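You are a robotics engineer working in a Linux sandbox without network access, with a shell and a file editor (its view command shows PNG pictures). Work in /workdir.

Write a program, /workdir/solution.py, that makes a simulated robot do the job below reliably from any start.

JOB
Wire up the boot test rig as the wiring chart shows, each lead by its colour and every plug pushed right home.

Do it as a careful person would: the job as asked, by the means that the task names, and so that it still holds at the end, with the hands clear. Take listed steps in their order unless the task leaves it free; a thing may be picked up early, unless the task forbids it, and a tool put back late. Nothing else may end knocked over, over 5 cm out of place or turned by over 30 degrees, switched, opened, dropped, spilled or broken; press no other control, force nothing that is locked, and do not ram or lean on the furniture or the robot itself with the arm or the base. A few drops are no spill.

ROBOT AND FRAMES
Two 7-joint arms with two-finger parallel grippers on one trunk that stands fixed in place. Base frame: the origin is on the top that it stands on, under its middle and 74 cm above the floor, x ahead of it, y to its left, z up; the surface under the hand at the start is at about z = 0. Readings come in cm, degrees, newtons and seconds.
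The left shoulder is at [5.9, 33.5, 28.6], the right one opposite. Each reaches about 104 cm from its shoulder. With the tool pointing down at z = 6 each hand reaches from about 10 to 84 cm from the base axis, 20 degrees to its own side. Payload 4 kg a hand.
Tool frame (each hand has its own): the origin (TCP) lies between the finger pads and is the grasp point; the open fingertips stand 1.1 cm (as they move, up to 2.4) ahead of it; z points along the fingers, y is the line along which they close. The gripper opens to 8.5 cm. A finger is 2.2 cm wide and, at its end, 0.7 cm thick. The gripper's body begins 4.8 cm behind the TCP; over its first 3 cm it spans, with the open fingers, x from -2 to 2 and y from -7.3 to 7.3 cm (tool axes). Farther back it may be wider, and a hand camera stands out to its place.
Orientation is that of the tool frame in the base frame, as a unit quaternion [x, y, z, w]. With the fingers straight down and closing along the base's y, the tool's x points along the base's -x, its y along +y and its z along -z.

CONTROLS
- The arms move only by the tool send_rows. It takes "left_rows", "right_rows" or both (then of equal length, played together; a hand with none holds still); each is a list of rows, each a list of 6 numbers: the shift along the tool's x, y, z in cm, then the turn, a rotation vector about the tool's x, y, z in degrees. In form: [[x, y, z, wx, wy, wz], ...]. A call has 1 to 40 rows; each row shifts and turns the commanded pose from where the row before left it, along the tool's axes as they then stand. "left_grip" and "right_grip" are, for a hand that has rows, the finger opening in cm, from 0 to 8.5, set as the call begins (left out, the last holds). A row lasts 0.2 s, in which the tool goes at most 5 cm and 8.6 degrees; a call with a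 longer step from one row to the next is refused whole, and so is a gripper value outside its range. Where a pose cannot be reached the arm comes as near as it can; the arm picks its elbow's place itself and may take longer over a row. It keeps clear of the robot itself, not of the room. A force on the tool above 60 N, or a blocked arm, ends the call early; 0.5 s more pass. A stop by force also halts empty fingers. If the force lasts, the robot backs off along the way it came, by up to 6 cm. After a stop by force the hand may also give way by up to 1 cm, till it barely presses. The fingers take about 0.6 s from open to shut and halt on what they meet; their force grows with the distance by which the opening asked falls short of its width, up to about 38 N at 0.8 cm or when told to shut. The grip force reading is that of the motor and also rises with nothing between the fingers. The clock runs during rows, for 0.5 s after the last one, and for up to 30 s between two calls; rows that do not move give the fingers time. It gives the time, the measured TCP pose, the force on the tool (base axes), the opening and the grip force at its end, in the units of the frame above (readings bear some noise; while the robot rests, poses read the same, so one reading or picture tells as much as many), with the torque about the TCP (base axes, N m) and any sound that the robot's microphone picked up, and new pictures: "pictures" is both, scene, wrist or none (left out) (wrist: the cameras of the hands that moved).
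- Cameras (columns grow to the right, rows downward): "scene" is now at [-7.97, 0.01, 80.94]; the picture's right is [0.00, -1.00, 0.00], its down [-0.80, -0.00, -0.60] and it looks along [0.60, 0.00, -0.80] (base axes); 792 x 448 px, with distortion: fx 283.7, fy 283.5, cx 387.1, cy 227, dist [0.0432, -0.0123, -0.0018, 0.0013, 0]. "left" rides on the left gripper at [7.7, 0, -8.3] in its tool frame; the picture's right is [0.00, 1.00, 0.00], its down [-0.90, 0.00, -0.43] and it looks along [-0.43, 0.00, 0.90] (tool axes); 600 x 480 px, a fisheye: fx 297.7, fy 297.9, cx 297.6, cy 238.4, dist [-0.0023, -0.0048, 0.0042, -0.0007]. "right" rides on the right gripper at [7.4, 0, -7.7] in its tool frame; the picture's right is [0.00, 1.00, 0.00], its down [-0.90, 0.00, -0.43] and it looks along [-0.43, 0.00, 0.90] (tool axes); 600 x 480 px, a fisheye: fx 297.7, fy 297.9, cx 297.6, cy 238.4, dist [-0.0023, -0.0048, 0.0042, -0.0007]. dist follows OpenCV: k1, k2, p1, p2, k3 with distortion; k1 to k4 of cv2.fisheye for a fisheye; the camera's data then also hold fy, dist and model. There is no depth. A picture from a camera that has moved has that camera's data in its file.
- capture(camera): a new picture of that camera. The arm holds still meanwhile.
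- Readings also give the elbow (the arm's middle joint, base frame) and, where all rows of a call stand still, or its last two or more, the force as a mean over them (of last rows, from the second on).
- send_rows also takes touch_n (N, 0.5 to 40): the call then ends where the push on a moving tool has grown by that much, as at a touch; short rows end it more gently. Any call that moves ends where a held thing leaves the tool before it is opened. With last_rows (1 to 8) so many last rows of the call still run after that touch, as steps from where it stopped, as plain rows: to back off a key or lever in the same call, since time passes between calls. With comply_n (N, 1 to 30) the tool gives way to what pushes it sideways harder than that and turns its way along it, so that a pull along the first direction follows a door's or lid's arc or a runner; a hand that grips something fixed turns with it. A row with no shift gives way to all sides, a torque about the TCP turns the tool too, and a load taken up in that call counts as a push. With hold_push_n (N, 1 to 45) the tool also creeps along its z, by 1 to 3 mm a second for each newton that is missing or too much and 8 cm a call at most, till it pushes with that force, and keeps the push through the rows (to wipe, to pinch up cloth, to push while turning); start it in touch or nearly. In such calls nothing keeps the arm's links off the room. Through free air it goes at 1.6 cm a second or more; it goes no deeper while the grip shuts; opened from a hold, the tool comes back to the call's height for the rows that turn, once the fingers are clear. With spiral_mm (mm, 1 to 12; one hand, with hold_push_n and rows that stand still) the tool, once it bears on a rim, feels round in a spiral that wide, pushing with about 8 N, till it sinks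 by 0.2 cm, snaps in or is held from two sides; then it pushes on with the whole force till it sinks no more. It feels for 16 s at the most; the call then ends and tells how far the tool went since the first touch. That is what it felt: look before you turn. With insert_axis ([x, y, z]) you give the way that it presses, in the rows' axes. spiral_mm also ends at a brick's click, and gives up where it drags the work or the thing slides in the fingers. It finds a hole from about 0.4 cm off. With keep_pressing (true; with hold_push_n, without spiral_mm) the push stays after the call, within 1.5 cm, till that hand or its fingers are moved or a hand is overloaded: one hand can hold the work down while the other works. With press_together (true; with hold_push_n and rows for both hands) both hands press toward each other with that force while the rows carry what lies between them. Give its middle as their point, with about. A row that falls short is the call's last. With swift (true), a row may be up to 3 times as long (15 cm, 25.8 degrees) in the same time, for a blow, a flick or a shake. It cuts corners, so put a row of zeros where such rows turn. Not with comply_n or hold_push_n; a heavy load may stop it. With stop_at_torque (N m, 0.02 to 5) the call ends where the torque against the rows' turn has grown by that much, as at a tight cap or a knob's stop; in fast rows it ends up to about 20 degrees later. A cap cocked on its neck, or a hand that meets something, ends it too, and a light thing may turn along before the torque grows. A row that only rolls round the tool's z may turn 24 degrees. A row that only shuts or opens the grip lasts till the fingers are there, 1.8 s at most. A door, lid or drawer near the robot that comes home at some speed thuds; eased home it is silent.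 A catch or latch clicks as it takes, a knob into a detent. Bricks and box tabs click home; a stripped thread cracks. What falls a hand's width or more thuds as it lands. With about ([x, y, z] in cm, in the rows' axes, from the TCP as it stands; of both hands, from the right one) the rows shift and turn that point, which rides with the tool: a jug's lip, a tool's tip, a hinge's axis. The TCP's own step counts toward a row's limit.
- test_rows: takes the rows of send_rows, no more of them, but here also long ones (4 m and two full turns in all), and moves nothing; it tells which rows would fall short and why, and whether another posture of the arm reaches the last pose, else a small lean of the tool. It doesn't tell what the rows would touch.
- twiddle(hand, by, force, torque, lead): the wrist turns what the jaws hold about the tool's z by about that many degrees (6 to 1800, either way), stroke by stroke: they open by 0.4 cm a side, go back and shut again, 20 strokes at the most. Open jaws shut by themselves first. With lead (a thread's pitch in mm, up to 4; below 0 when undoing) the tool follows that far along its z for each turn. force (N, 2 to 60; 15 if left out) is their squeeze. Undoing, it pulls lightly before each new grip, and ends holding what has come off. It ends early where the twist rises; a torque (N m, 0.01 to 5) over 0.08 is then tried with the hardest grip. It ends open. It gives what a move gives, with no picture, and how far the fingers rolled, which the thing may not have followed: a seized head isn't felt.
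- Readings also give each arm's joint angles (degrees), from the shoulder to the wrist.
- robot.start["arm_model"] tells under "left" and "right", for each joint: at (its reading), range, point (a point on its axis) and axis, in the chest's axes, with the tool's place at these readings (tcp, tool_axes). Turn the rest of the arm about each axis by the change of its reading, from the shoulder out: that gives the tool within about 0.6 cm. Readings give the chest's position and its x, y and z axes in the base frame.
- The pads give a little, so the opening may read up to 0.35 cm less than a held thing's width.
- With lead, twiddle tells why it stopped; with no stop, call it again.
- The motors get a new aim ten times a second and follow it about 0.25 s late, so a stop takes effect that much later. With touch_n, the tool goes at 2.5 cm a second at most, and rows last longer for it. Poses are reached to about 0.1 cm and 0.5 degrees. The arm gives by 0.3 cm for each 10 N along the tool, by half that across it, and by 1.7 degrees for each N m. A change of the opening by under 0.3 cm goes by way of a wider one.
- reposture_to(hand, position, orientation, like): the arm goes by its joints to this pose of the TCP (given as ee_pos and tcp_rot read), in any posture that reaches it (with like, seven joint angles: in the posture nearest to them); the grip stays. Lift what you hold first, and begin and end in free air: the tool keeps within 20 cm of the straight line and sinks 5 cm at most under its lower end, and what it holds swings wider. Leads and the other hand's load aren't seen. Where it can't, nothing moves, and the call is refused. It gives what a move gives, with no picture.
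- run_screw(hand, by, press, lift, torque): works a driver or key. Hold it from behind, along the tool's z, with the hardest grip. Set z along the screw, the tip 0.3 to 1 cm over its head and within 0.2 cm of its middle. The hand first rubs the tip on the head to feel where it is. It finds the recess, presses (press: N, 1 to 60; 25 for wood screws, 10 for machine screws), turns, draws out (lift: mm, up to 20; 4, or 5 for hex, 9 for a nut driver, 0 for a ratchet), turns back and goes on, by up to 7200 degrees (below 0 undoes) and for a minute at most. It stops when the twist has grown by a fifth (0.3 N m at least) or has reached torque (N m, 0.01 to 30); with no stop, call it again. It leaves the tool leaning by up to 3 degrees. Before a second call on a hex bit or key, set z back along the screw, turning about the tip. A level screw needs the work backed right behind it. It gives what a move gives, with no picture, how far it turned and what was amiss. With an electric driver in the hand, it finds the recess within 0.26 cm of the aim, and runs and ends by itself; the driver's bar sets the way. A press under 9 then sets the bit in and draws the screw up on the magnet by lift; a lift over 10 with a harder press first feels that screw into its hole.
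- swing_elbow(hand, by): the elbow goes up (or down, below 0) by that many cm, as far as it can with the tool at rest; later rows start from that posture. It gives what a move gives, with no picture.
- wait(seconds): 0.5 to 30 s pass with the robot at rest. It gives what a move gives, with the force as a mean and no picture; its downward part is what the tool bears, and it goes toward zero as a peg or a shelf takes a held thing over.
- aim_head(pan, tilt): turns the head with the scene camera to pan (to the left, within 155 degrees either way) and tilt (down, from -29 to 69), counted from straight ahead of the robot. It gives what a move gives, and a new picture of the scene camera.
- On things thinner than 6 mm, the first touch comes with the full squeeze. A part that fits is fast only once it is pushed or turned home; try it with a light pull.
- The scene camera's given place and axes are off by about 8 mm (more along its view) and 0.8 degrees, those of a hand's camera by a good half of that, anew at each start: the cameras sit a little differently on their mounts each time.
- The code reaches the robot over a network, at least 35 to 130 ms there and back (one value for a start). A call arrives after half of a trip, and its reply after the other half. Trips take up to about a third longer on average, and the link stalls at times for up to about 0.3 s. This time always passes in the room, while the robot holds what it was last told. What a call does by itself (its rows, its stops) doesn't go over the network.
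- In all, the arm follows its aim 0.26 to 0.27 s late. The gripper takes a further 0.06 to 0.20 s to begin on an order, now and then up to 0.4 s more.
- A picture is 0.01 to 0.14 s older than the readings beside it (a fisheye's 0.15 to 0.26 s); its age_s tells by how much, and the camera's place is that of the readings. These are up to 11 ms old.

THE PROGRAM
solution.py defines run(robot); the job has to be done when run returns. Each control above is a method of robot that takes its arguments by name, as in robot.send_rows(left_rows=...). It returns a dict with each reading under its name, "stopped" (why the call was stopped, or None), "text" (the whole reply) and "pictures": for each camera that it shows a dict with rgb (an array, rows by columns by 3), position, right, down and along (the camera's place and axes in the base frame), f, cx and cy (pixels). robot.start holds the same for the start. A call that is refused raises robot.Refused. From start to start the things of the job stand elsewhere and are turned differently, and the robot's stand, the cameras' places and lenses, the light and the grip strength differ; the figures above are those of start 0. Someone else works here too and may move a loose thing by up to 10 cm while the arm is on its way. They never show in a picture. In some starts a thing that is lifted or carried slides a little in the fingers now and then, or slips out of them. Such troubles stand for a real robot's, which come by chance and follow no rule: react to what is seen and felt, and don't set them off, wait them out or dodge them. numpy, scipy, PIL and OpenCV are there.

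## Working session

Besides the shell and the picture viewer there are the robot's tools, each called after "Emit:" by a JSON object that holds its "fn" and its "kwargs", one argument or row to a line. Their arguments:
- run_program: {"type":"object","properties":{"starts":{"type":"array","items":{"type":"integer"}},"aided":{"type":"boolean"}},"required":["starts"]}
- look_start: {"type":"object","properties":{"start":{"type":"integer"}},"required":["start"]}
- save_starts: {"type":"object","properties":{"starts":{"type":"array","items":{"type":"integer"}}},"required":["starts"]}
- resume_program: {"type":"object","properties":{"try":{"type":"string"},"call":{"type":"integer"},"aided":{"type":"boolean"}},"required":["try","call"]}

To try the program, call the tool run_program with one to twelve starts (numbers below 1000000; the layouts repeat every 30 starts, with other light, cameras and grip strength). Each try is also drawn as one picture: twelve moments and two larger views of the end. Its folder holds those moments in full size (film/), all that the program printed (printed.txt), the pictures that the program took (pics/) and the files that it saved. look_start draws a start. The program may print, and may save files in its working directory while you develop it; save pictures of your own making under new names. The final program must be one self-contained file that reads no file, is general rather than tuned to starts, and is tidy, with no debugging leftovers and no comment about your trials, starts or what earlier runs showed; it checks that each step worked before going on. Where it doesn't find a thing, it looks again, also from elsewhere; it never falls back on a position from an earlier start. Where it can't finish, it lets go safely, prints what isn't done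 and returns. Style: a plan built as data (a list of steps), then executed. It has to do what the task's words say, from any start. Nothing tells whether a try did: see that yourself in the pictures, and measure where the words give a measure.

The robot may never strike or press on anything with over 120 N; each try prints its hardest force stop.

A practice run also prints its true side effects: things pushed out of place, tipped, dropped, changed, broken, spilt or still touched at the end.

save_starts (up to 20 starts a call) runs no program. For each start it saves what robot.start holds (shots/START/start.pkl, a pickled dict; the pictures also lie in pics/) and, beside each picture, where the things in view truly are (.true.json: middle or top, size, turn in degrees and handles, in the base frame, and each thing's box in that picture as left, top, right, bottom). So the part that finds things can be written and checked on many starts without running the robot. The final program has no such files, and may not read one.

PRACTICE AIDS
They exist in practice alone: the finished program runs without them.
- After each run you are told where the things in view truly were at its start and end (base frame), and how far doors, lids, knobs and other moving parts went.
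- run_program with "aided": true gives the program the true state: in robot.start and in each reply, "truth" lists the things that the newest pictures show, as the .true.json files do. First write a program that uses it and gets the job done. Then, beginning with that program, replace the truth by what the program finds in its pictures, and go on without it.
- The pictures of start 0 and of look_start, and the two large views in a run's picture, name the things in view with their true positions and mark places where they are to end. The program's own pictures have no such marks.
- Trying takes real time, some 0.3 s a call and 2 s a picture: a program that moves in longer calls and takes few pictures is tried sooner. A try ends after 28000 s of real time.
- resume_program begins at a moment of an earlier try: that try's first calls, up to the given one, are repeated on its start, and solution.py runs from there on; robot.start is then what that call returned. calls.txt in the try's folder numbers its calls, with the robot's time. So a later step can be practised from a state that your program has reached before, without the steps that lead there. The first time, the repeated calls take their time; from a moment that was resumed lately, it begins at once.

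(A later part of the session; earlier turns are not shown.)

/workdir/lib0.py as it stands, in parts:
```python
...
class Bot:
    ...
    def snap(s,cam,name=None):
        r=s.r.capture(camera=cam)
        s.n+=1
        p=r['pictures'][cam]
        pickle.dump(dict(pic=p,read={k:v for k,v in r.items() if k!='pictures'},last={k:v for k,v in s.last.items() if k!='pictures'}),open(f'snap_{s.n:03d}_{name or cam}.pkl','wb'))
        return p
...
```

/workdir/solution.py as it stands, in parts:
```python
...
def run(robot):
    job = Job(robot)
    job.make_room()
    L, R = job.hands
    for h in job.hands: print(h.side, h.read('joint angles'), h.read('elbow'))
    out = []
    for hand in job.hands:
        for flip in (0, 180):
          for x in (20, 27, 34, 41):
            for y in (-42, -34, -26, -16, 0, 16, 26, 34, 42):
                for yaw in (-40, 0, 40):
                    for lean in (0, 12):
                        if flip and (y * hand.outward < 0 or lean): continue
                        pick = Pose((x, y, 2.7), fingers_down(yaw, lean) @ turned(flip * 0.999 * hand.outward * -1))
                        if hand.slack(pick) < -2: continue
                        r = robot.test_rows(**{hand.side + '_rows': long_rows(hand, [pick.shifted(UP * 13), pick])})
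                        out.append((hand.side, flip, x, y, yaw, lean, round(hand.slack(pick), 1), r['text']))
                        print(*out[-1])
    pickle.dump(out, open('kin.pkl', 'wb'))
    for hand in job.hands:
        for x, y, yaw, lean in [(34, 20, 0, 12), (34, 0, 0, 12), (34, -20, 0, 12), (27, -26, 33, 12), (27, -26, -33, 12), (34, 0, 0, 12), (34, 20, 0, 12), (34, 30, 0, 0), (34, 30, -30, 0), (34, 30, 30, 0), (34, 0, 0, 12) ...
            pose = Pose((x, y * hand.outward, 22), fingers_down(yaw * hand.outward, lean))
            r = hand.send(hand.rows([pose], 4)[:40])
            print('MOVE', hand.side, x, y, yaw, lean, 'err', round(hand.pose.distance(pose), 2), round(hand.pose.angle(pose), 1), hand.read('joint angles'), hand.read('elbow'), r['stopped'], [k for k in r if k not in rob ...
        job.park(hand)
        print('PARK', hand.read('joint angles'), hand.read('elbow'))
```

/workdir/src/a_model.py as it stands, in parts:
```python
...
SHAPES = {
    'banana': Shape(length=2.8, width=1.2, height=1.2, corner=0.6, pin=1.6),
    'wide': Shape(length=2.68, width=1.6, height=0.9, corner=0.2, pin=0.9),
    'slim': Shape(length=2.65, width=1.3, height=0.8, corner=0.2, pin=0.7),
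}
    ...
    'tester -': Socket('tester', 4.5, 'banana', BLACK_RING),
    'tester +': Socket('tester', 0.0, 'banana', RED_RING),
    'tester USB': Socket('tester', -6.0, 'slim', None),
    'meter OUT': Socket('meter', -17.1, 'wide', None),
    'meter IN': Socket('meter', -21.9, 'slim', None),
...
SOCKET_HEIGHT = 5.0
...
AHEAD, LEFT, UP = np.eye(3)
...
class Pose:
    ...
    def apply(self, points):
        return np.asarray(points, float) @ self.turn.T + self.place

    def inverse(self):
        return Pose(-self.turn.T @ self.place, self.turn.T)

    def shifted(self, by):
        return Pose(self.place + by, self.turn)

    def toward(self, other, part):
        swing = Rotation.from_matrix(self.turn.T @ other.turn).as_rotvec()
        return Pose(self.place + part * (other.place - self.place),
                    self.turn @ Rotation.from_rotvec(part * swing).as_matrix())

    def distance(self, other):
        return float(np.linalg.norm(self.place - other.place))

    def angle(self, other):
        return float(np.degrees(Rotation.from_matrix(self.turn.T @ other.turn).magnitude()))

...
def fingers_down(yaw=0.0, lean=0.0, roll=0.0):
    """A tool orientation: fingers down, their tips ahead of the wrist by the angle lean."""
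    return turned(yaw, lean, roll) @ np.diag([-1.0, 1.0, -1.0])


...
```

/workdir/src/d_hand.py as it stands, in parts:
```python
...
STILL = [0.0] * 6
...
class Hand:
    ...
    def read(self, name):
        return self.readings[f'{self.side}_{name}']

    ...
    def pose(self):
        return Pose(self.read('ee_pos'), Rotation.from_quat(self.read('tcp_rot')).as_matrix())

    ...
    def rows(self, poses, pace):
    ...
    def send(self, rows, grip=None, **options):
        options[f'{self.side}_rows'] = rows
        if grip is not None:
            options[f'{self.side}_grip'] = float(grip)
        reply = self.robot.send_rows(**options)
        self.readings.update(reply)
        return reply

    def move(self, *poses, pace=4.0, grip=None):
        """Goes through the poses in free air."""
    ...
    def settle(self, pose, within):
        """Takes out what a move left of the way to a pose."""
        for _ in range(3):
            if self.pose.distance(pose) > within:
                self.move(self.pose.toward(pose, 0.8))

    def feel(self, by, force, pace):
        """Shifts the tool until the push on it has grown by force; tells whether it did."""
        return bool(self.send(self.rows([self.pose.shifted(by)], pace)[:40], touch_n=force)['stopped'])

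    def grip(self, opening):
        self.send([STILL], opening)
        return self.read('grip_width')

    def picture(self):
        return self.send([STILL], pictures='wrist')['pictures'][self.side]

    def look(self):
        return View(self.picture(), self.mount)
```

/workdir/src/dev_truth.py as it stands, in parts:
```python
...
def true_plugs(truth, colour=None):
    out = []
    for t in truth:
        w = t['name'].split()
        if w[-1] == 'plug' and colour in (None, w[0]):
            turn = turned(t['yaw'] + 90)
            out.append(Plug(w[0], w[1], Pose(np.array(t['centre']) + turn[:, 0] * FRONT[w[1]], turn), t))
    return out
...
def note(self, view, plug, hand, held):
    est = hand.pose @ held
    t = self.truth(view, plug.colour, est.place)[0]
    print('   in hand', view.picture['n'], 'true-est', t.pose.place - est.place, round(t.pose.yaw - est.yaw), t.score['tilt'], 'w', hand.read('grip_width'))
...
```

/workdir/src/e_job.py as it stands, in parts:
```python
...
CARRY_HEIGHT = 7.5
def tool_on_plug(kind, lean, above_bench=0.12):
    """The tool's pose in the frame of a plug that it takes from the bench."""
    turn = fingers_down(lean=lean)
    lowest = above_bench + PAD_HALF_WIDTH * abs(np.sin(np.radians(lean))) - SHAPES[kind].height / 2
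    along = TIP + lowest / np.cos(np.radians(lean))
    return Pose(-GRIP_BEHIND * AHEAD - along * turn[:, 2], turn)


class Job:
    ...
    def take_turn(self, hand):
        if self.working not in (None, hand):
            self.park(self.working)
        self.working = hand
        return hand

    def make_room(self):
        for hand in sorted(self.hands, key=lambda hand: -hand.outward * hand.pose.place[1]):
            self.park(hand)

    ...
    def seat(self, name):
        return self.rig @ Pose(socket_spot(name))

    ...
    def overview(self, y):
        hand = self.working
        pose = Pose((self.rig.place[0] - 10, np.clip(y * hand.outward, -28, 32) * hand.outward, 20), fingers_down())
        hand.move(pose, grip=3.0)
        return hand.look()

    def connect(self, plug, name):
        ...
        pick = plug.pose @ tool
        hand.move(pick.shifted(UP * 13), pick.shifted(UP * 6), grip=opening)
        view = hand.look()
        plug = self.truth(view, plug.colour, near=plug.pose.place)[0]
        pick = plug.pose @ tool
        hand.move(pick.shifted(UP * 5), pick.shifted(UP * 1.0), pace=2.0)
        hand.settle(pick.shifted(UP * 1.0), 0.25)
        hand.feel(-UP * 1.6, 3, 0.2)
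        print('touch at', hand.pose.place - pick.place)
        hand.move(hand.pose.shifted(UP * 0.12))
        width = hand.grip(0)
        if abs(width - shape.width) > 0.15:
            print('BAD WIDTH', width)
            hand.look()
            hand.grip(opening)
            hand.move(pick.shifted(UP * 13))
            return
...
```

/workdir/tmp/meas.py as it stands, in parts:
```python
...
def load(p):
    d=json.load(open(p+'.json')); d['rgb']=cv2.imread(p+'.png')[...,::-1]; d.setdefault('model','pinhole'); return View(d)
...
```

```bash
cd /workdir; cat > tmp/arm.py <<'EOF'
import pickle,numpy as np
exec(open('src/a_model.py').read())
np.set_printoptions(suppress=True,precision=1,linewidth=200)
ST=pickle.load(open('shots/0/start.pkl','rb'))
class Arm:
    def __init__(s,side):
        m=ST['arm_model'][side]; s.at=np.array(m['at']); s.pt=np.array(m['point'])+[0,0,28.57]; s.ax=np.array(m['axis']); s.ax/=np.linalg.norm(s.ax,axis=1)[:,None]
        s.rng=np.array(m['range']); s.tool=Pose(np.array(m['tcp'])+[0,0,28.57],Rotation.from_matrix(np.array(m['tool_axes']).T).as_matrix())
        s.out=1 if side=='left' else -1
    def fk(s,q):
        T=Rotation.from_rotvec(s.ax*(q-s.at)[:,None],degrees=True).as_matrix()
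        P=Pose(); pts=[];axs=[]
        for t,p,a in zip(T,s.pt,s.ax):
            pts.append(P.apply(p)); axs.append(P.turn@a)
            P=P@Pose(p-t@p,t)
        return P@s.tool,np.array(pts),np.array(axs)
    def step(s,q,goal,null=None):
        for _ in range(4):
            P,pts,axs=s.fk(q)
            J=np.vstack([np.cross(axs,P.place-pts).T/30,axs.T])
            e=np.r_[(goal.place-P.place)/30,Rotation.from_matrix(goal.turn@P.turn.T).as_rotvec()]
            free=np.ones(7,bool)
            for k in range(3):
                Jf=J*free
                dq=np.degrees(Jf.T@np.linalg.solve(Jf@Jf.T+1e-5*np.eye(6),e))
                bad=((q+dq<s.rng[:,0])|(q+dq>s.rng[:,1]))&free
                if not bad.any(): break
                free&=~bad
            q=np.clip(q+dq,*s.rng.T)
        return q
    def go(s,q,goal):
        st=s.fk(q)[0]; n=int(max(st.distance(goal)/2,st.angle(goal)/3))+1
        lo=99
        for i in range(1,n+1):
            q=s.step(q,st.toward(goal,i/n)); lo=min(lo,s.fk(q)[1][3][1])
        s.lo=lo
        return q
if __name__=='__main__':
    for side,q in (('left',[-16.2, 6.8, -21.1, 63.9, 2.4, 109.6, 176.1]),('right',[123.8, -27.6, 75.9, 66.1, 30.4, 117.6, 145.6])):
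        A=Arm(side); q=np.array(q); print(A.fk(q)[0].place,A.fk(q)[1][3])
        for x, y, yaw, lean in [(34, 20, 0, 12), (34, 0, 0, 12), (34, -20, 0, 12), (27, -26, 33, 12), (27, -26, -33, 12), (34, 0, 0, 12), (34, 20, 0, 12), (34, 30, 0, 0), (34, 30, -30, 0), (34, 30, 30, 0), (34, 0, 0, 12)]:
            q=A.go(q,Pose((x,y*A.out,22),fingers_down(yaw*A.out,lean))); print(x,y,yaw,q,A.fk(q)[1][3])
EOF
python tmp/arm.py; grep MOVE runs/009_start7/printed.txt | cut -c1-130
```

```text
[39.9 32.1 50.1] [10.4 34.9 70.4]
34 20 0 [-11.1   0.8 -41.7 125.1   9.5  44.2 143.2] [ 6.1 33.7 70.6]
34 0 0 [ 24.3  23.6 -44.5 102.9  32.3  58.8  97.6] [21.3 26.9 67.3]
34 -20 0 [ 49.9  45.3 -38.6  64.9  39.2  77.4  92.2] [25.6 10.8 58.4]
27 -26 33 [ 66.7  54.7 -30.   41.6  34.6  93.8  61.1] [20.1  1.9 53.2]
27 -26 -33 [ 54.2  47.7 -45.3  63.6  43.2  74.8 116.2] [24.6  8.4 57.2]
34 0 0 [ 24.7  23.4 -43.8 102.9  31.9  58.6  98. ] [21.1 26.8 67.4]
34 20 0 [-13.4   0.9 -44.1 125.1   9.7  44.3 143.1] [ 6.1 33.8 70.6]
34 30 0 [-25.8   4.5 -33.5 120.3   3.   55.9 170.7] [ 8.4 34.9 70.5]
34 30 -30 [-62.2  22.1 -86.3 119.6  25.3  61.3 173.4] [12.1 47.  67.8]
34 30 30 [-55.2  10.7 -68.5 119.7  11.9  56.9 130.4] [ 9.4 39.5 70. ]
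34 0 0 [ 16.4  28.5 -58.2 102.7  40.2  63.3  90.3] [25.1 28.3 65.8]
[ 39.9 -32.   50. ] [ 17.4 -48.2  66.2]
34 20 0 [123.  -18.   77.8 127.8  33.7  52.1 115.3] [ 13.6 -42.9  68.8]
34 0 0 [173.9 -36.4  93.3 110.1  51.6  70.3  81.7] [ 30.4 -34.4  62.8]
34 -20 0 [173.9 -38.9  92.4 107.7  53.4  54.8  81.4] [ 31.9 -34.5  61.7]
27 -26 33 [153.1   0.2  92.9 114.6   4.3  38.6 105.9] [  5.8 -31.6  70.7]
27 -26 -33 [ 60.6  43.7 -29.   64.   30.4  70.1 122.9] [20.7 -8.2 59.2]
34 0 0 [ 39.2  19.3 -22.9 103.4  22.   54.7 107.2] [ 16.9 -24.8  68.4]
34 20 0 [ 14.6   0.  -16.1 125.8   8.7  44.2 143.6] [  6.  -33.6  70.7]
34 30 0 [  2.1   3.   -4.  121.1   0.2  55.9 173.8] [  8.2 -33.5  70.6]
34 30 -30 [-62.1  21.  -85.1 119.7  24.2  60.8 174.9] [ 11.8 -46.3  68.1]
34 30 30 [-54.4  10.3 -67.4 119.8  11.4  56.8 131.1] [  9.3 -39.2  70.1]
34 0 0 [ 16.5  28.4 -57.9 102.7  40.   63.2  90.5] [ 25.  -28.3  65.8]
MOVE left 34 20 0 12 err 0.15 0.5 [-3.6, 0.8, -35.0, 125.3, 9.9, 44.3, 142.5] [5.94, 33.63, 70.79] None ["left joints allow a turn
MOVE left 34 0 0 12 err 0.24 0.5 [27.0, 22.3, -39.5, 102.9, 29.4, 57.6, 100.2] [20.08, 26.63, 67.6] None ["left joints allow a tur
MOVE left 34 -20 0 12 err 0.11 0.1 [51.5, 44.3, -34.7, 64.9, 36.3, 76.4, 93.6] [24.58, 10.52, 58.8] None ["left joints allow a tur
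MOVE left 27 -26 33 12 err 0.18 0.1 [67.6, 53.9, -26.0, 42.3, 31.4, 92.6, 62.1] [19.19, 1.73, 53.46] None ["left joints allow a tu
MOVE left 27 -26 -33 12 err 0.14 0.5 [55.8, 46.3, -41.0, 64.0, 40.0, 73.3, 118.0] [23.43, 8.54, 57.95] None ["left joints allow a 
MOVE left 34 0 0 12 err 0.04 0.3 [28.0, 21.9, -38.3, 103.1, 28.8, 57.2, 100.9] [19.82, 26.53, 68.08] None ["left joints allow a tu
MOVE left 34 20 0 12 err 0.1 0.1 [-5.2, 0.4, -35.5, 125.3, 8.8, 44.3, 144.0] [5.91, 33.55, 70.57] None ["left joints allow a turn 
MOVE left 34 30 0 0 err 0.09 0.2 [-17.2, 3.9, -24.1, 120.8, 1.8, 55.6, 172.1] [8.34, 34.26, 70.66] None ["left joints allow a turn
MOVE left 34 30 -30 0 err 0.13 0.5 [-61.5, 20.4, -84.5, 119.4, 23.8, 60.9, 175.2] [11.96, 45.92, 68.15] None ["left joints allow a
MOVE left 34 30 30 0 err 0.07 0.3 [-55.3, 11.6, -69.9, 119.6, 13.2, 57.3, 128.4] [9.52, 39.92, 69.73] None ["left joints allow a t
MOVE left 34 0 0 12 err 0.19 0.2 [16.1, 28.2, -58.3, 102.9, 40.0, 63.1, 90.5] [24.84, 28.68, 65.75] None ["left joints allow a tur
MOVE right 34 20 0 12 err 0.15 0.2 [122.8, -18.3, 77.4, 127.7, 34.1, 52.4, 115.2] [13.38, -42.81, 68.74] None ["right joints allow
MOVE right 34 0 0 12 err 0.18 0.2 [86.1, 20.0, 39.0, 105.0, -4.0, 51.4, 132.7] [7.5, -18.46, 67.89] None ["right joints allow a tu
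MOVE right 34 -20 0 12 err 0.08 0.5 [84.8, 42.4, 35.0, 66.9, -13.2, 70.2, 124.6] [9.25, -4.73, 59.52] None ["right joints allow a 
MOVE right 27 -26 33 12 err 0.22 0.5 [88.4, 53.8, 39.1, 43.9, -18.9, 90.5, 84.9] [7.34, 1.38, 53.14] None ["right joints allow a t
MOVE right 27 -26 -33 12 err 0.06 0.3 [87.1, 41.8, 26.5, 65.4, -11.2, 66.3, 148.3] [8.25, -4.92, 59.71] None ["right joints allow 
MOVE right 34 0 0 12 err 0.12 0.5 [86.5, 19.6, 40.1, 105.5, -4.9, 51.2, 134.0] [7.67, -18.55, 68.35] None ["right joints allow a t
MOVE right 34 20 0 12 err 0.16 0.5 [79.1, -2.5, 47.1, 127.3, 12.0, 45.0, 140.0] [6.63, -34.56, 70.55] None ["right joints allow a 
MOVE right 34 30 0 0 err 0.12 0.3 [108.9, -8.7, 98.2, 122.8, 10.3, 56.2, 163.8] [9.2, -37.9, 70.53] None ["right joints allow a tu
MOVE right 34 30 -30 0 err 0.2 0.3 [112.3, -29.3, 81.4, 123.1, 32.3, 65.6, 163.2] [14.56, -51.2, 65.42] None ["right joints allow 
MOVE right 34 30 30 0 err 0.09 0.3 [108.1, -14.7, 91.5, 122.9, 17.6, 57.9, 123.6] [10.27, -42.32, 69.29] None ["right joints allow
MOVE right 34 0 0 12 err 3.89 4.3 [175.5, -39.6, 92.9, 109.8, 52.1, 74.5, 77.0] [32.38, -34.28, 61.46] None ['right hand out of re
```

```bash
cd /workdir; cat > tmp/exp_push.py <<'EOF'

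_run = run
def run(robot):
    global JOB
    JOB = job = Job(robot)
    job.make_room()
    L, R = job.hands
    for h in (L, R):
        t = h.readings['time']
        r = robot.reposture_to(hand=h.side, position=[44, 33 * h.outward, 50], orientation=Rotation.from_matrix(fingers_down(30 * h.outward)).as_quat().tolist(), like=[-10, 12, -15, 60, 5, 108, 150])
        h.readings.update(r)
        print('REPOSTURE', r['time'] - t, h.pose.place, h.read('joint angles'), h.read('elbow'), r['text'][:200])
    job.rig = Pose((40.0, -4.5, 0))
    hand = job.take_turn(L)
    hand.move(Pose((40, 10, 20), fingers_down()))
    for colour, kind, name, lean in (('blue', 'slim', 'tester USB', 6), ('blue', 'wide', 'meter OUT', 10), ('red', 'banana', 'tester +', 10)):
        view = job.overview(-8)
        plug = min([p for p in true_plugs(view.picture['truth'], colour) if p.kind == kind], key=lambda p: p.pose.place[1])
        shape = SHAPES[plug.kind]
        opening = shape.width + 1.2
        tool = tool_on_plug(plug.kind, lean)
        pick = plug.pose @ tool
        hand.move(pick.shifted(UP * 13), pick.shifted(UP * 5), pick.shifted(UP * 1.0), pace=2.0, grip=opening)
        hand.settle(pick.shifted(UP * 1.0), 0.25)
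        hand.feel(-UP * 1.6, 3, 0.2)
        print('touch at', hand.pose.place - pick.place, hand.read('force'))
        hand.move(hand.pose.shifted(UP * 0.1))
        print('then', hand.pose.place - pick.place, hand.read('force'))
        width = hand.grip(0)
        print('shut', hand.pose.place - pick.place, hand.read('force'), width)
        held = hand.pose.inverse() @ plug.pose
        held = Pose(held.place * (1, 0, 1), tool.turn.T)
        ready = job.seat(name).shifted(-AHEAD * (shape.pin + 0.3)) @ held.inverse()
        above = ready.shifted(UP * (CARRY_HEIGHT - SOCKET_HEIGHT) - AHEAD * 0.6)
        hand.move(hand.pose.shifted(UP * (CARRY_HEIGHT - 0.5)), above, ready, pace=2.0)
        job.note(hand.look(), plug, hand, held)
        def where(): return (job.seat(name).inverse() @ hand.pose @ held).place
        for dy, dz in ((0, 0), (0.15, 0), (0.3, 0), (-0.15, 0), (-0.3, 0), (0, 0.15), (0, 0.3), (0, -0.15), (0, -0.3), (0.45, 0), (0, 0.45)):
            aim = ready.shifted((0, dy, dz))
            hand.move(aim); hand.settle(aim, 0.06)
            a = where()
            stop = hand.feel(AHEAD * (0.3 + shape.pin * 0.6), 5, 0.06)
            print(kind, (dy, dz), 'from', a, 'to', where(), 'in', round(where()[0] + shape.pin, 2), stop, hand.read('force'), hand.read('torque'), hand.read('grip_width'))
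            hand.move(hand.pose.shifted(-AHEAD * (where()[0] + shape.pin + 0.3)), pace=0.3)
        job.note(hand.look(), plug, hand, held)
        hand.move(ready); hand.settle(ready, 0.06)
        for k in range(int((0.3 + shape.pin + 0.6) / 0.12)):
            r = hand.send(hand.rows([Pose(hand.pose.place, hand.pose.turn).shifted(AHEAD * 0.12)], 0.12) + [STILL] * 2)
            print('   step', where(), hand.read('force'), r.get('heard'))
            if hand.read('force')[0] < -25: break
        job.note(hand.look(), plug, hand, held)
        print('tug', hand.feel(-AHEAD * 0.8, 30, 0.05), where(), hand.read('force'))
        job.note(hand.look(), plug, hand, held)
        hand.grip(opening)
        hand.move(hand.pose.shifted(UP * 4 - AHEAD * 0.8), hand.pose.shifted(UP * 9 - AHEAD * 3), pace=2.0)
EOF
cat src/a_model.py src/b_rig.py src/d_hand.py src/e_job.py src/dev_truth.py tmp/exp_push.py > solution.py
```

```text
(no output)
```

Emit:
{"fn": "run_program", "kwargs": {
  "starts": [7],
  "aided": true
}}

```text
start 7: the program ran to its end; ended at 348 s after 244 calls; force stops 0; side effects: none; picture: runs/010_start7/film.png
truly, at the start (base frame, cm): black lead middle [23.4, 20.9, 0.2]; black banana plug middle [34.3, 23.0, 0.6], turned -103.0 degrees; black banana plug middle [32.2, 14.2, 0.6], turned -103.0 degrees; red lead middle [23.4, -7.2, 0.2]; red banana plug middle [32.1, -0.4, 0.6], turned -76.0 degrees; red banana plug middle [34.4, -9.1, 0.6], turned -76.0 degrees; blue lead middle [14.1, -8.3, 0.3]; blue slim usb plug middle [24.1, -4.4, 0.5], turned -92.0 degrees; blue wide usb plug middle [23.6, -13.4, 0.5], turned -94.0 degrees; white lead middle [21.7, -36.2, 0.2]; white slim usb plug middle [27.5, -27.2, 0.4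], turned -57.0 degrees; white wide usb plug middle [32.4, -34.7, 0.5], turned -57.0 degrees
truly, at the end (base frame, cm): black lead middle [23.4, 20.9, 0.2]; black banana plug middle [34.3, 23.0, 0.6], turned -103.0 degrees; black banana plug middle [32.2, 14.2, 0.6], turned -103.0 degrees; red lead middle [26.3, -5.4, 2.0]; red banana plug middle [32.1, -0.1, 0.6], turned -81.0 degrees; red banana plug middle [39.0, -4.5, 5.0], turned -90.0 degrees; blue lead middle [26.8, -16.9, 0.2]; blue slim usb plug middle [35.1, -9.3, 0.4], turned -78.0 degrees; blue wide usb plug middle [37.6, -23.6, 0.5], turned -102.0 degrees; white lead middle [21.7, -36.2, 0.2]; white slim usb plug middle [27.5, -27.2, 0.4], turned -57.0 degrees; white wide usb plug middle [32.4, -34.7, 0.5], turned -57.0 degrees
.08] in 0.9 False [-3.4, 0.3, -2.0] [0.04, 0.11, 0.0] 1.19
banana (0.15, 0) from [-1.9   0.14 -0.02] to [-1.22  0.01 -0.08] in 0.38 True [0.5, -0.7, -1.9] [-0.06, 0.02, -0.03] 1.19
banana (0.3, 0) from [-1.88  0.31 -0.04] to [-1.57  0.28 -0.1 ] in 0.03 True [-1.1, -0.6, -0.6] [0.0, -0.02, 0.02] 1.19
banana (-0.15, 0) from [-1.87 -0.14 -0.  ] to [-1.33  0.   -0.06] in 0.27 True [0.9, 1.4, -1.8] [0.05, 0.05, 0.04] 1.19
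banana (-0.3, 0) from [-1.9  -0.29  0.01] to [-1.58 -0.28 -0.09] in 0.02 True [-2.4, 0.1, -0.3] [-0.02, 0.07, -0.01] 1.19
banana (0, 0.15) from [-1.92  0.01  0.2 ] to [-1.31  0.03 -0.03] in 0.29 True [2.1, -0.7, -1.6] [-0.04, 0.07, -0.03] 1.19
banana (0, 0.3) from [-1.85  0.02  0.28] to [-1.59 -0.04  0.28] in 0.01 True [-1.3, 0.0, -0.1] [0.0, 0.0, 0.03] 1.19
banana (0, -0.15) from [-1.93 -0.01 -0.21] to [-1.01 -0.01 -0.09] in 0.59 True [0.0, 0.5, -0.8] [-0.01, -0.01, 0.02] 1.19
banana (0, -0.3) from [-1.89  0.02 -0.28] to [-1.48 -0.01 -0.21] in 0.12 True [-1.4, 1.1, 0.4] [-0.01, 0.02, 0.02] 1.19
banana (0.45, 0) from [-1.88  0.5   0.02] to [-1.57  0.5  -0.05] in 0.03 True [-0.5, 0.6, 0.5] [-0.03, 0.03, -0.01] 1.19
banana (0, 0.45) from [-1.92 -0.    0.51] to [-1.57 -0.01  0.5 ] in 0.03 True [-0.4, 0.0, 0.0] [0.01, 0.01, 0.0] 1.19
   in hand 13 true-est [0.02 0.01 0.06] 0 90 w 1.19
   step [-1.81  0.03 -0.01] [0.2, -0.9, 0.2] None
   step [-1.71  0.   -0.01] [0.2, 0.3, -0.1] None
   step [-1.61 -0.01 -0.03] [-0.3, -0.7, -0.1] None
   step [-1.44  0.02 -0.03] [-0.5, -0.3, 0.0] None
   step [-1.31  0.01 -0.08] [-0.2, -0.4, -1.4] None
   step [-1.21  0.   -0.06] [-1.7, -0.1, -3.2] None
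   step [-1.12 -0.01 -0.07] [-3.5, -0.7, -2.3] None
   step [-1.06  0.   -0.06] [-3.5, -0.3, -2.7] None
   step [-1.03  0.   -0.06] [-3.4, -0.3, -1.7] None
   step [-0.81  0.01 -0.05] [-3.7, -0.8, -2.4] None
   step [-0.69  0.   -0.07] [-1.8, -1.5, -3.7] None
   step [-0.65  0.   -0.08] [-3.7, 0.6, -2.4] None
   step [-0.59 -0.02 -0.07] [-5.7, -0.1, -2.8] None
   step [-0.57 -0.01 -0.06] [-6.4, 1.4, -1.1] None
   step [-0.5  -0.   -0.05] [-8.5, 0.9, -1.8] None
   step [-0.45  0.   -0.05] [-8.4, 1.6, -0.2] None
   step [-0.38  0.   -0.05] [-11.1, 2.8, 0.5] None
   step [-0.09  0.02 -0.09] [-7.3, 2.5, -0.1] snap
   step [-0.02  0.01 -0.07] [-8.4, 2.0, -0.7] None
   step [ 0.01  0.01 -0.07] [-9.1, 1.5, -1.2] None
   in hand 14 true-est [-0.01 -0.01  0.07] 0 89 w 1.19
tug False [-0.    0.02 -0.08] [4.8, -1.9, -5.9]
   in hand 15 true-est [-0.   -0.02  0.07] 0 90 w 1.19
```

```bash
cd /workdir; cat runs/010_start7/printed.txt | cut -c1-330
```

```text
ELBOW right [17.62, -48.37, 66.16]
REPOSTURE 2.2 [44.06 33.01 49.99] [-12.2, 13.0, -17.6, 56.5, 4.1, 111.2, 146.7] [14.84, 35.43, 69.69] time: 6.2
left_ee_pos: [44.06, 33.01, 49.99]
left_tcp_rot: [-0.257, 0.966, 0.0, -0.002]
left_force: [-0.5, -0.1, 0.4]
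left_torque: [0.05, -0.01, -0.02]
left_grip_width: 8.53
left_grasp_force: 0.1
left
REPOSTURE 6.7 [ 43.98 -33.    49.94] [-8.9, 12.4, -12.7, 57.0, 3.0, 110.9, 147.5] [14.53, -34.94, 69.75] time: 12.9
left_ee_pos: [44.02, 32.98, 50.0]
left_tcp_rot: [-0.256, 0.967, 0.0, -0.002]
left_force: [-0.3, -0.8, -1.0]
left_torque: [0.0, 0.02, -0.02]
left_grip_width: 8.53
left_grasp_force: 0.2
left_
touch at [0.06 0.03 0.12] [0.6, 0.4, 1.3]
then [0.04 0.04 0.22] [0.4, 0.2, -0.2]
shut [0.04 0.04 0.22] [0.4, 0.4, 1.0] 1.26
   in hand 2 true-est [-0.05 -0.1  -0.03] -1 88 w 1.26
slim (0, 0) from [-1.    0.08 -0.02] to [-0.68  0.04  0.03] in 0.02 True [0.4, 0.4, 0.6] [0.02, 0.06, 0.03] 0.0
slim (0.15, 0) from [-0.97  0.16  0.04] to [-0.22  0.15 -0.03] in 0.48 False [0.1, 0.3, -0.1] [-0.01, -0.02, 0.01] 0.0
slim (0.3, 0) from [-0.99  0.3   0.  ] to [-0.19  0.34  0.  ] in 0.51 False [0.2, -0.1, -0.2] [0.03, -0.01, 0.02] 0.0
slim (-0.15, 0) from [-0.97 -0.17 -0.  ] to [-0.26 -0.17 -0.  ] in 0.44 False [0.1, 0.5, 0.2] [0.01, 0.01, 0.01] 0.0
slim (-0.3, 0) from [-1.01 -0.27 -0.  ] to [-0.23 -0.26 -0.04] in 0.47 False [0.0, -0.6, -0.2] [0.01, -0.01, -0.01] 0.0
slim (0, 0.15) from [-0.97 -0.01  0.11] to [-0.23 -0.01  0.07] in 0.47 False [0.6, -0.3, 0.3] [-0.03, -0.03, -0.01] 0.0
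slim (0, 0.3) from [-1.04  0.09  0.21] to [-0.3   0.03  0.26] in 0.4 False [-0.2, 0.0, -0.6] [0.0, -0.01, -0.01] 0.0
slim (0, -0.15) from [-0.98 -0.01 -0.14] to [-0.29 -0.05 -0.19] in 0.41 False [0.2, 1.1, -0.6] [-0.02, 0.01, 0.01] 0.0
slim (0, -0.3) from [-0.97  0.   -0.28] to [-0.27 -0.02 -0.29] in 0.43 False [0.4, 0.7, 0.3] [-0.02, -0.02, 0.01] 0.0
slim (0.45, 0) from [-0.98  0.44  0.04] to [-0.33  0.53 -0.1 ] in 0.37 False [1.0, 0.0, 0.5] [-0.04, 0.0, -0.03] 0.0
slim (0, 0.45) from [-0.98  0.04  0.45] to [-0.28  0.    0.41] in 0.42 False [-0.1, 0.9, -0.3] [0.03, 0.03, 0.04] 0.0
   in hand 3 true-est [-0.16  0.17 -4.67] -32 78 w 0.0
   step [-0.87  0.02 -0.08] [0.5, 0.5, 1.1] None
   step [-0.74 -0.03 -0.08] [0.6, 1.2, -0.2] None
   step [-0.66 -0.06 -0.09] [0.3, 0.7, 0.3] None
   step [-0.54  0.01 -0.11] [0.7, -0.2, -0.4] None
   step [-0.4  -0.01 -0.1 ] [0.2, 0.0, -0.5] None
   step [-0.31 -0.04 -0.1 ] [-0.2, -1.2, -0.7] None
   step [-0.18 -0.06 -0.06] [0.0, 0.1, 0.8] None
   step [-0.07  0.03 -0.08] [0.2, -0.2, 0.2] None
   step [ 0.14 -0.02 -0.08] [0.5, 0.1, -0.1] None
   step [ 0.21 -0.05 -0.08] [-0.1, 0.3, -0.2] None
   step [ 0.37  0.02 -0.08] [0.9, -0.3, -0.5] None
   step [ 0.48  0.01 -0.09] [-0.7, 0.1, -0.1] None
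   step [ 0.59 -0.04 -0.1 ] [0.0, 0.0, -0.5] None
   in hand 4 true-est [-1.78  0.19 -4.21] -32 78 w 0.0
tug False [-0.25  0.03  0.01] [-0.1, 0.8, 0.4]
   in hand 5 true-est [-0.94  0.11 -4.32] -32 78 w 0.0
touch at [-0.04 -0.06  0.06] [-0.5, 0.1, 2.3]
then [-0.04 -0.03  0.12] [1.1, -0.7, 0.6]
shut [-0.03 -0.01  0.15] [1.0, 0.3, 0.9] 1.62
   in hand 7 true-est [-0.   -0.06 -0.02] -1 94 w 1.62
wide (0, 0) from [-1.15  0.01  0.03] to [-0.94 -0.03  0.02] in -0.04 True [0.2, -0.4, 0.4] [0.04, -0.01, 0.0] 0.01
wide (0.15, 0) from [-1.24  0.14  0.02] to [-0.37  0.2  -0.01] in 0.53 False [0.0, 0.7, 0.4] [-0.01, 0.01, 0.01] 0.01
wide (0.3, 0) from [-1.25  0.31 -0.04] to [-0.28  0.29  0.01] in 0.62 False [0.8, 0.9, -0.2] [-0.01, -0.03, 0.03] 0.01
wide (-0.15, 0) from [-1.17 -0.16  0.03] to [-0.29 -0.14  0.02] in 0.61 False [0.0, 0.2, 0.7] [-0.01, -0.02, -0.01] 0.01
wide (-0.3, 0) from [-1.23 -0.3  -0.03] to [-0.34 -0.33 -0.06] in 0.56 False [-0.2, 0.4, 0.0] [0.01, -0.03, 0.0] 0.01
wide (0, 0.15) from [-1.14  0.04  0.12] to [-0.28  0.03  0.11] in 0.62 False [-0.2, -0.6, 0.3] [0.0, -0.01, -0.03] 0.01
wide (0, 0.3) from [-1.15  0.    0.32] to [-0.28  0.02  0.31] in 0.62 False [-0.8, 0.7, -0.4] [-0.01, 0.0, -0.01] 0.01
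wide (0, -0.15) from [-1.25  0.02 -0.16] to [-0.35  0.01 -0.23] in 0.55 False [0.3, -0.3, 0.2] [0.0, -0.01, -0.03] 0.01
wide (0, -0.3) from [-1.17  0.01 -0.34] to [-0.27  0.07 -0.26] in 0.63 False [-0.6, -0.7, 0.2] [0.0, -0.02, -0.01] 0.01
wide (0.45, 0) from [-1.21  0.46  0.04] to [-0.31  0.53  0.02] in 0.59 False [-0.1, -0.1, -0.5] [0.0, -0.01, -0.02] 0.01
wide (0, 0.45) from [-1.24 -0.02  0.44] to [-0.23  0.    0.44] in 0.67 False [0.1, -0.4, -0.3] [0.0, 0.03, 0.0] 0.01
   in hand 8 true-est [-0.   -2.15 -4.98] -7 90 w 0.01
   step [-1.15  0.01 -0.03] [-0.2, 0.1, 0.4] None
   step [-0.92 -0.03 -0.03] [0.4, 1.0, 0.5] None
   step [-0.81  0.03 -0.02] [0.7, 1.1, -0.8] None
   step [-0.71  0.02 -0.03] [1.1, -0.3, -0.4] None
   step [-0.63 -0.01 -0.03] [-0.3, 0.2, 1.1] None
   step [-0.5  -0.05 -0.06] [0.8, 0.1, 0.7] None
   step [-0.4  -0.05 -0.04] [0.6, -0.3, 0.5] None
   step [-0.26  0.   -0.05] [0.3, -0.3, -0.6] None
   step [-0.16 -0.03 -0.06] [-0.3, -0.2, 0.5] None
   step [-0.06 -0.04 -0.06] [-0.6, -0.3, 0.5] None
   step [ 0.07 -0.02 -0.05] [0.0, -0.4, 0.4] None
   step [ 0.24  0.05 -0.01] [-0.6, -0.3, 0.4] None
   step [ 0.33 -0.01 -0.01] [0.3, 0.4, -1.2] None
   step [ 0.45 -0.02 -0.01] [-0.3, 0.4, -0.9] None
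   in hand 9 true-est [-1.63 -2.14 -4.51] -7 90 w 0.01
tug False [-0.42  0.01 -0.02] [0.1, 0.0, 0.4]
   in hand 10 true-est [-0.78 -2.18 -4.49] -7 90 w 0.01
touch at [ 0.01 -0.09 -0.07] [-0.5, 0.4, 0.0]
then [ 0.01 -0.11  0.  ] [0.2, 0.4, -1.3]
shut [ 0.01 -0.11  0.01] [-0.1, 0.2, -0.3] 1.19
   in hand 12 true-est [-0.08  0.02  0.06] 0 90 w 1.19
banana (0, 0) from [-1.95  0.01  0.  ] to [-0.7   0.03 -0.08] in 0.9 False [-3.4, 0.3, -2.0] [0.04, 0.11, 0.0] 1.19
banana (0.15, 0) from [-1.9   0.14 -0.02] to [-1.22  0.01 -0.08] in 0.38 True [0.5, -0.7, -1.9] [-0.06, 0.02, -0.03] 1.19
banana (0.3, 0) from [-1.88  0.31 -0.04] to [-1.57  0.28 -0.1 ] in 0.03 True [-1.1, -0.6, -0.6] [0.0, -0.02, 0.02] 1.19
banana (-0.15, 0) from [-1.87 -0.14 -0.  ] to [-1.33  0.   -0.06] in 0.27 True [0.9, 1.4, -1.8] [0.05, 0.05, 0.04] 1.19
banana (-0.3, 0) from [-1.9  -0.29  0.01] to [-1.58 -0.28 -0.09] in 0.02 True [-2.4, 0.1, -0.3] [-0.02, 0.07, -0.01] 1.19
banana (0, 0.15) from [-1.92  0.01  0.2 ] to [-1.31  0.03 -0.03] in 0.29 True [2.1, -0.7, -1.6] [-0.04, 0.07, -0.03] 1.19
banana (0, 0.3) from [-1.85  0.02  0.28] to [-1.59 -0.04  0.28] in 0.01 True [-1.3, 0.0, -0.1] [0.0, 0.0, 0.03] 1.19
banana (0, -0.15) from [-1.93 -0.01 -0.21] to [-1.01 -0.01 -0.09] in 0.59 True [0.0, 0.5, -0.8] [-0.01, -0.01, 0.02] 1.19
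banana (0, -0.3) from [-1.89  0.02 -0.28] to [-1.48 -0.01 -0.21] in 0.12 True [-1.4, 1.1, 0.4] [-0.01, 0.02, 0.02] 1.19
banana (0.45, 0) from [-1.88  0.5   0.02] to [-1.57  0.5  -0.05] in 0.03 True [-0.5, 0.6, 0.5] [-0.03, 0.03, -0.01] 1.19
banana (0, 0.45) from [-1.92 -0.    0.51] to [-1.57 -0.01  0.5 ] in 0.03 True [-0.4, 0.0, 0.0] [0.01, 0.01, 0.0] 1.19
   in hand 13 true-est [0.02 0.01 0.06] 0 90 w 1.19
   step [-1.81  0.03 -0.01] [0.2, -0.9, 0.2] None
   step [-1.71  0.   -0.01] [0.2, 0.3, -0.1] None
   step [-1.61 -0.01 -0.03] [-0.3, -0.7, -0.1] None
   step [-1.44  0.02 -0.03] [-0.5, -0.3, 0.0] None
   step [-1.31  0.01 -0.08] [-0.2, -0.4, -1.4] None
   step [-1.21  0.   -0.06] [-1.7, -0.1, -3.2] None
   step [-1.12 -0.01 -0.07] [-3.5, -0.7, -2.3] None
   step [-1.06  0.   -0.06] [-3.5, -0.3, -2.7] None
   step [-1.03  0.   -0.06] [-3.4, -0.3, -1.7] None
   step [-0.81  0.01 -0.05] [-3.7, -0.8, -2.4] None
   step [-0.69  0.   -0.07] [-1.8, -1.5, -3.7] None
   step [-0.65  0.   -0.08] [-3.7, 0.6, -2.4] None
   step [-0.59 -0.02 -0.07] [-5.7, -0.1, -2.8] None
   step [-0.57 -0.01 -0.06] [-6.4, 1.4, -1.1] None
   step [-0.5  -0.   -0.05] [-8.5, 0.9, -1.8] None
   step [-0.45  0.   -0.05] [-8.4, 1.6, -0.2] None
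   step [-0.38  0.   -0.05] [-11.1, 2.8, 0.5] None
   step [-0.09  0.02 -0.09] [-7.3, 2.5, -0.1] snap
   step [-0.02  0.01 -0.07] [-8.4, 2.0, -0.7] None
   step [ 0.01  0.01 -0.07] [-9.1, 1.5, -1.2] None
   in hand 14 true-est [-0.01 -0.01  0.07] 0 89 w 1.19
tug False [-0.    0.02 -0.08] [4.8, -1.9, -5.9]
   in hand 15 true-est [-0.   -0.02  0.07] 0 90 w 1.19
```

```bash
cd /workdir; cat > tmp/snap.py <<'EOF'
import sys,pickle,cv2,numpy as np
# usage: snap.py run out cols crop(x0,y0,x1,y1) scale n...
run,out,cols,crop,scale=sys.argv[1:6]; cols=int(cols); scale=float(scale); x0,y0,x1,y1=map(int,crop.split(','))
ims=[]
for n in sys.argv[6:]:
    r=run
    if ':' in n: r,n=n.split(':')
    d=pickle.load(open(f'runs/{r}/snap_{int(n):03d}.pkl','rb')); im=np.ascontiguousarray(d['pic']['rgb'][y0:y1,x0:x1,::-1])
    im=cv2.resize(im,None,fx=scale,fy=scale,interpolation=cv2.INTER_CUBIC); cv2.putText(im,f'{r[:3]}:{n}',(3,14),0,0.5,(0,255,255),1); ims.append(im)
while len(ims)%cols: ims.append(np.zeros_like(ims[0]))
cv2.imwrite(out,np.vstack([np.hstack(ims[i:i+cols]) for i in range(0,len(ims),cols)]))
EOF
python tmp/snap.py 010_start7 tmp/m.png 3 200,130,400,350 2.4 2 3 7 8 008_start7:20 008_start7:21 008_start7:23 008_start7:24 008_start7:29
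```

```text
(no output)
```

View /workdir/tmp/m.png

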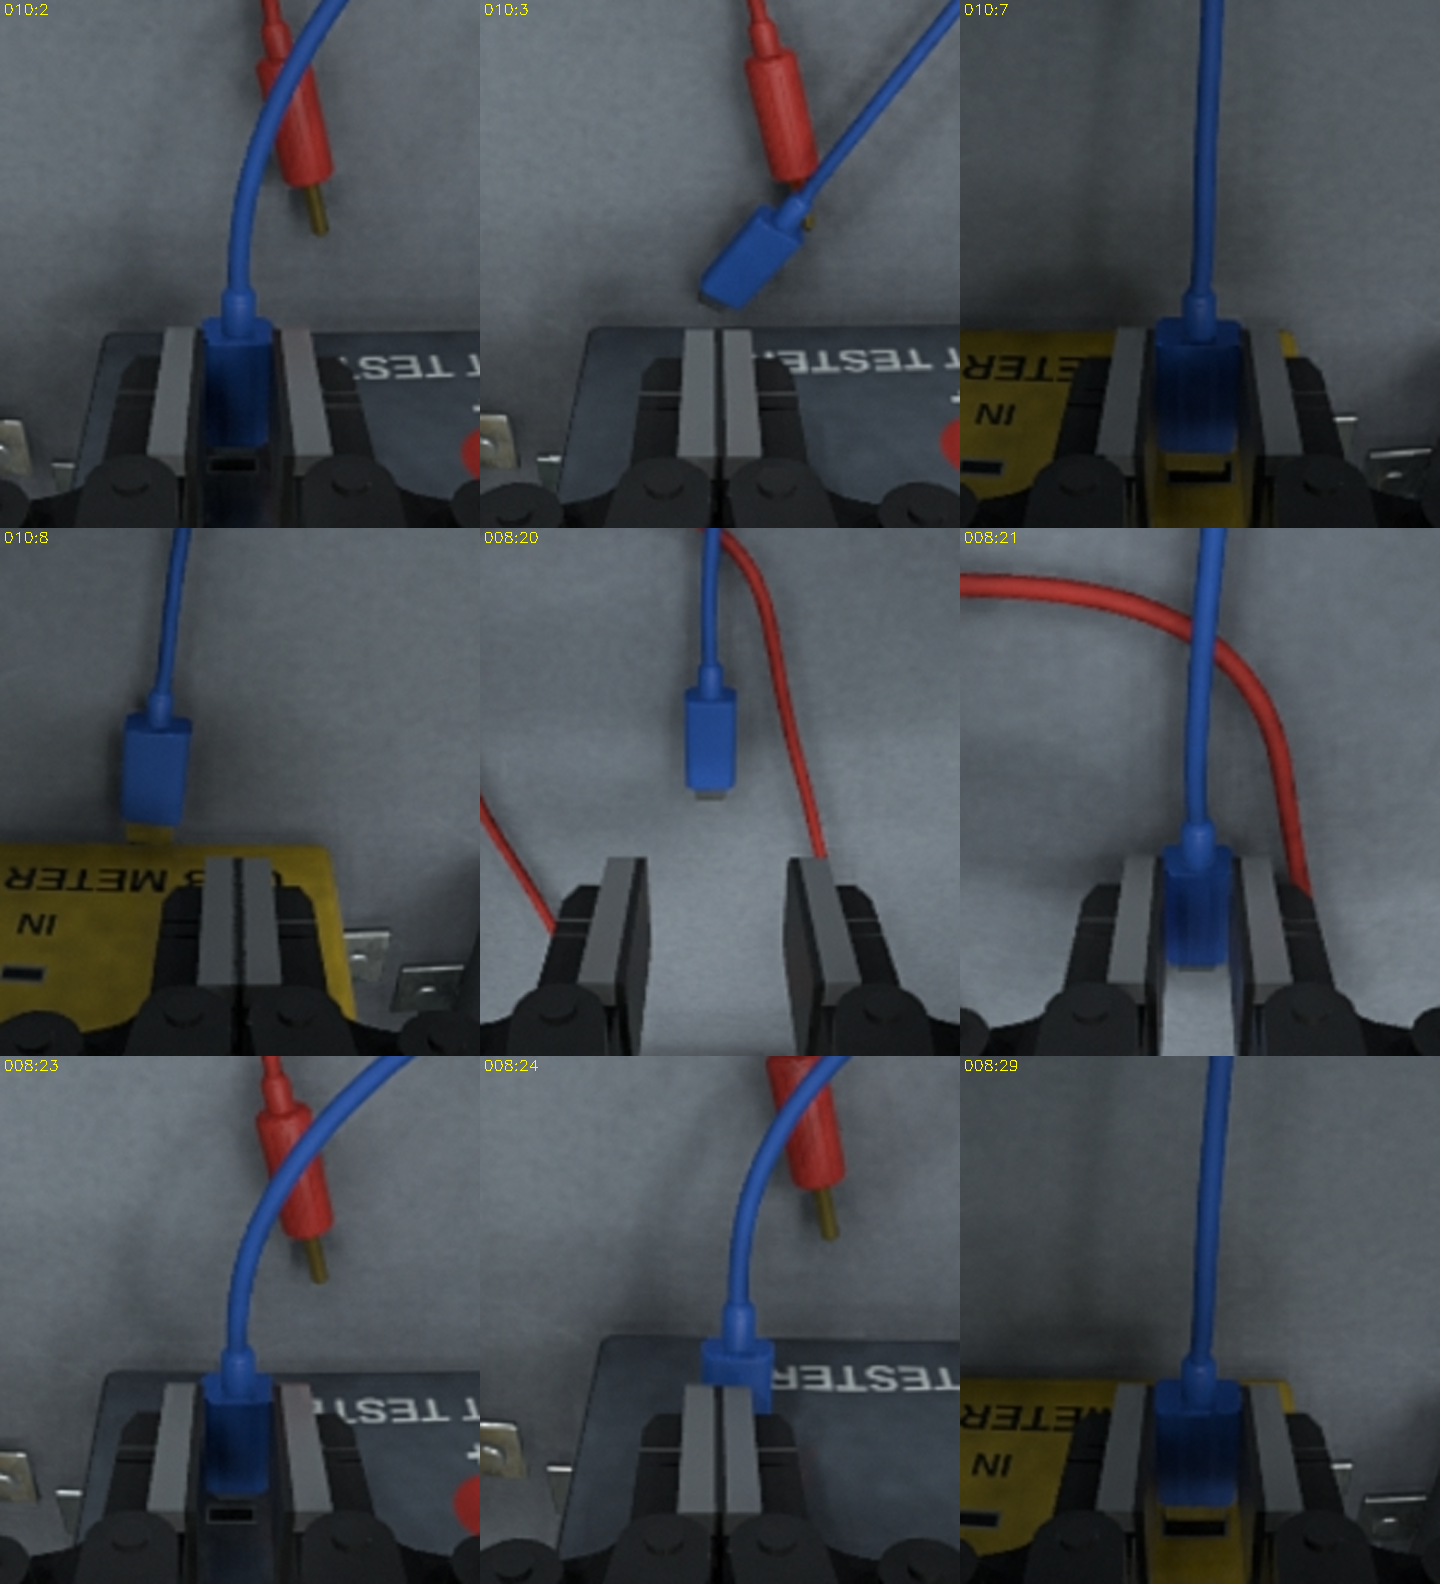

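```bash
cd /workdir; cat > tmp/exp_push.py <<'EOF'

GRIP_BEHIND = 1.9
def run(robot):
    global JOB
    JOB = job = Job(robot)
    job.make_room()
    L, R = job.hands
    for h in (L, R):
        r = robot.reposture_to(hand=h.side, position=[44, 33 * h.outward, 50], orientation=Rotation.from_matrix(fingers_down(30 * h.outward)).as_quat().tolist(), like=[-10, 12, -15, 60, 5, 108, 150])
        h.readings.update(r)
    job.rig = Pose((40.0, -4.5, 0))
    hand = job.take_turn(L)
    hand.move(Pose((40, 10, 20), fingers_down()))
    def take(colour, kind, lean):
        view = job.overview(-8)
        plug = min([p for p in true_plugs(view.picture['truth'], colour) if p.kind == kind], key=lambda p: p.pose.place[1])
        shape = SHAPES[plug.kind]
        tool = tool_on_plug(plug.kind, lean, 0.0)
        pick = plug.pose @ tool
        hand.move(pick.shifted(UP * 13), pick.shifted(UP * 5), pick.shifted(UP * 1.0), pace=2.0, grip=shape.width + 1.0)
        hand.settle(pick.shifted(UP * 1.0), 0.15)
        hand.feel(-UP * 1.6, 4, 0.15)
        print('touch at', hand.pose.place - pick.place, hand.read('force'))
        width = hand.grip(0)
        print('shut', hand.pose.place - pick.place, hand.read('force'), width, hand.read('grasp_force'))
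        held = hand.pose.inverse() @ plug.pose
        return plug, Pose(held.place * (1, 0, 1), tool.turn.T)
    plug, held = take('blue', 'slim', 3)
    down = Pose((32, -15.5, 0.45)) @ held.inverse()
    hand.move(hand.pose.shifted(UP * 4), down.shifted(UP * 4), down.shifted(UP * 0.5), pace=2)
    hand.feel(-UP * 1, 3, 0.2)
    hand.grip(2.3)
    hand.move(hand.pose.shifted(UP * 8))
    for colour, kind, name, lean in (('blue', 'slim', 'tester USB', 2), ('blue', 'wide', 'meter OUT', 5)):
        plug, held = take(colour, kind, lean)
        shape = SHAPES[kind]
        ready = job.seat(name).shifted(-AHEAD * (shape.pin + 0.3)) @ held.inverse()
        above = ready.shifted(UP * (CARRY_HEIGHT - SOCKET_HEIGHT) - AHEAD * 0.6)
        hand.move(hand.pose.shifted(UP * (CARRY_HEIGHT - 0.5)), above, ready, pace=2.0)
        job.note(hand.look(), plug, hand, held)
        def where(): return (job.seat(name).inverse() @ hand.pose @ held).place
        for dy, dz in ((0, 0), (0.1, 0), (-0.1, 0), (0, 0.1), (0, -0.1), (0.2, 0), (-0.2, 0), (0, 0.2), (0, -0.2), (0.3, 0), (0, 0.3), (0, -0.3)):
            aim = ready.shifted((0, dy, dz))
            hand.move(aim); hand.settle(aim, 0.05)
            a = where()
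            stop = hand.feel(AHEAD * (0.3 + shape.pin * 0.5), 7, 0.06)
            print(kind, (dy, dz), 'from', a, 'to', where(), 'in', round(where()[0] + shape.pin, 2), stop, hand.read('force'), hand.read('torque'), hand.read('grip_width'))
            hand.move(hand.pose.shifted(-AHEAD * (where()[0] + shape.pin + 0.3)), pace=0.3)
            job.note(hand.look(), plug, hand, held)
            if hand.read('grip_width') < 0.5: break
        hand.move(ready); hand.settle(ready, 0.05)
        for k in range(int((0.3 + shape.pin + 1.0) / 0.12)):
            if hand.read('grip_width') < 0.5: break
            r = hand.send(hand.rows([Pose(hand.pose.place, hand.pose.turn).shifted(AHEAD * 0.12)], 0.12) + [STILL] * 2)
            print('   step', where(), hand.read('force'), r.get('heard'))
            if hand.read('force')[0] < -25: break
        job.note(hand.look(), plug, hand, held)
        print('tug', hand.feel(-AHEAD * 1.2, 30, 0.05), where(), hand.read('force'))
        job.note(hand.look(), plug, hand, held)
        r = hand.send(hand.rows([hand.pose.shifted(AHEAD * (0.5 - where()[0]))], 0.08), touch_n=22)
        print('again', where(), hand.read('force'), r.get('heard'), r['stopped'])
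        hand.grip(2.6)
        hand.move(hand.pose.shifted(UP * 4 - AHEAD * 0.8), hand.pose.shifted(UP * 9 - AHEAD * 3), pace=2.0)
EOF
cat src/a_model.py src/b_rig.py src/d_hand.py src/e_job.py src/dev_truth.py tmp/exp_push.py > solution.py
```

```text
(no output)
```

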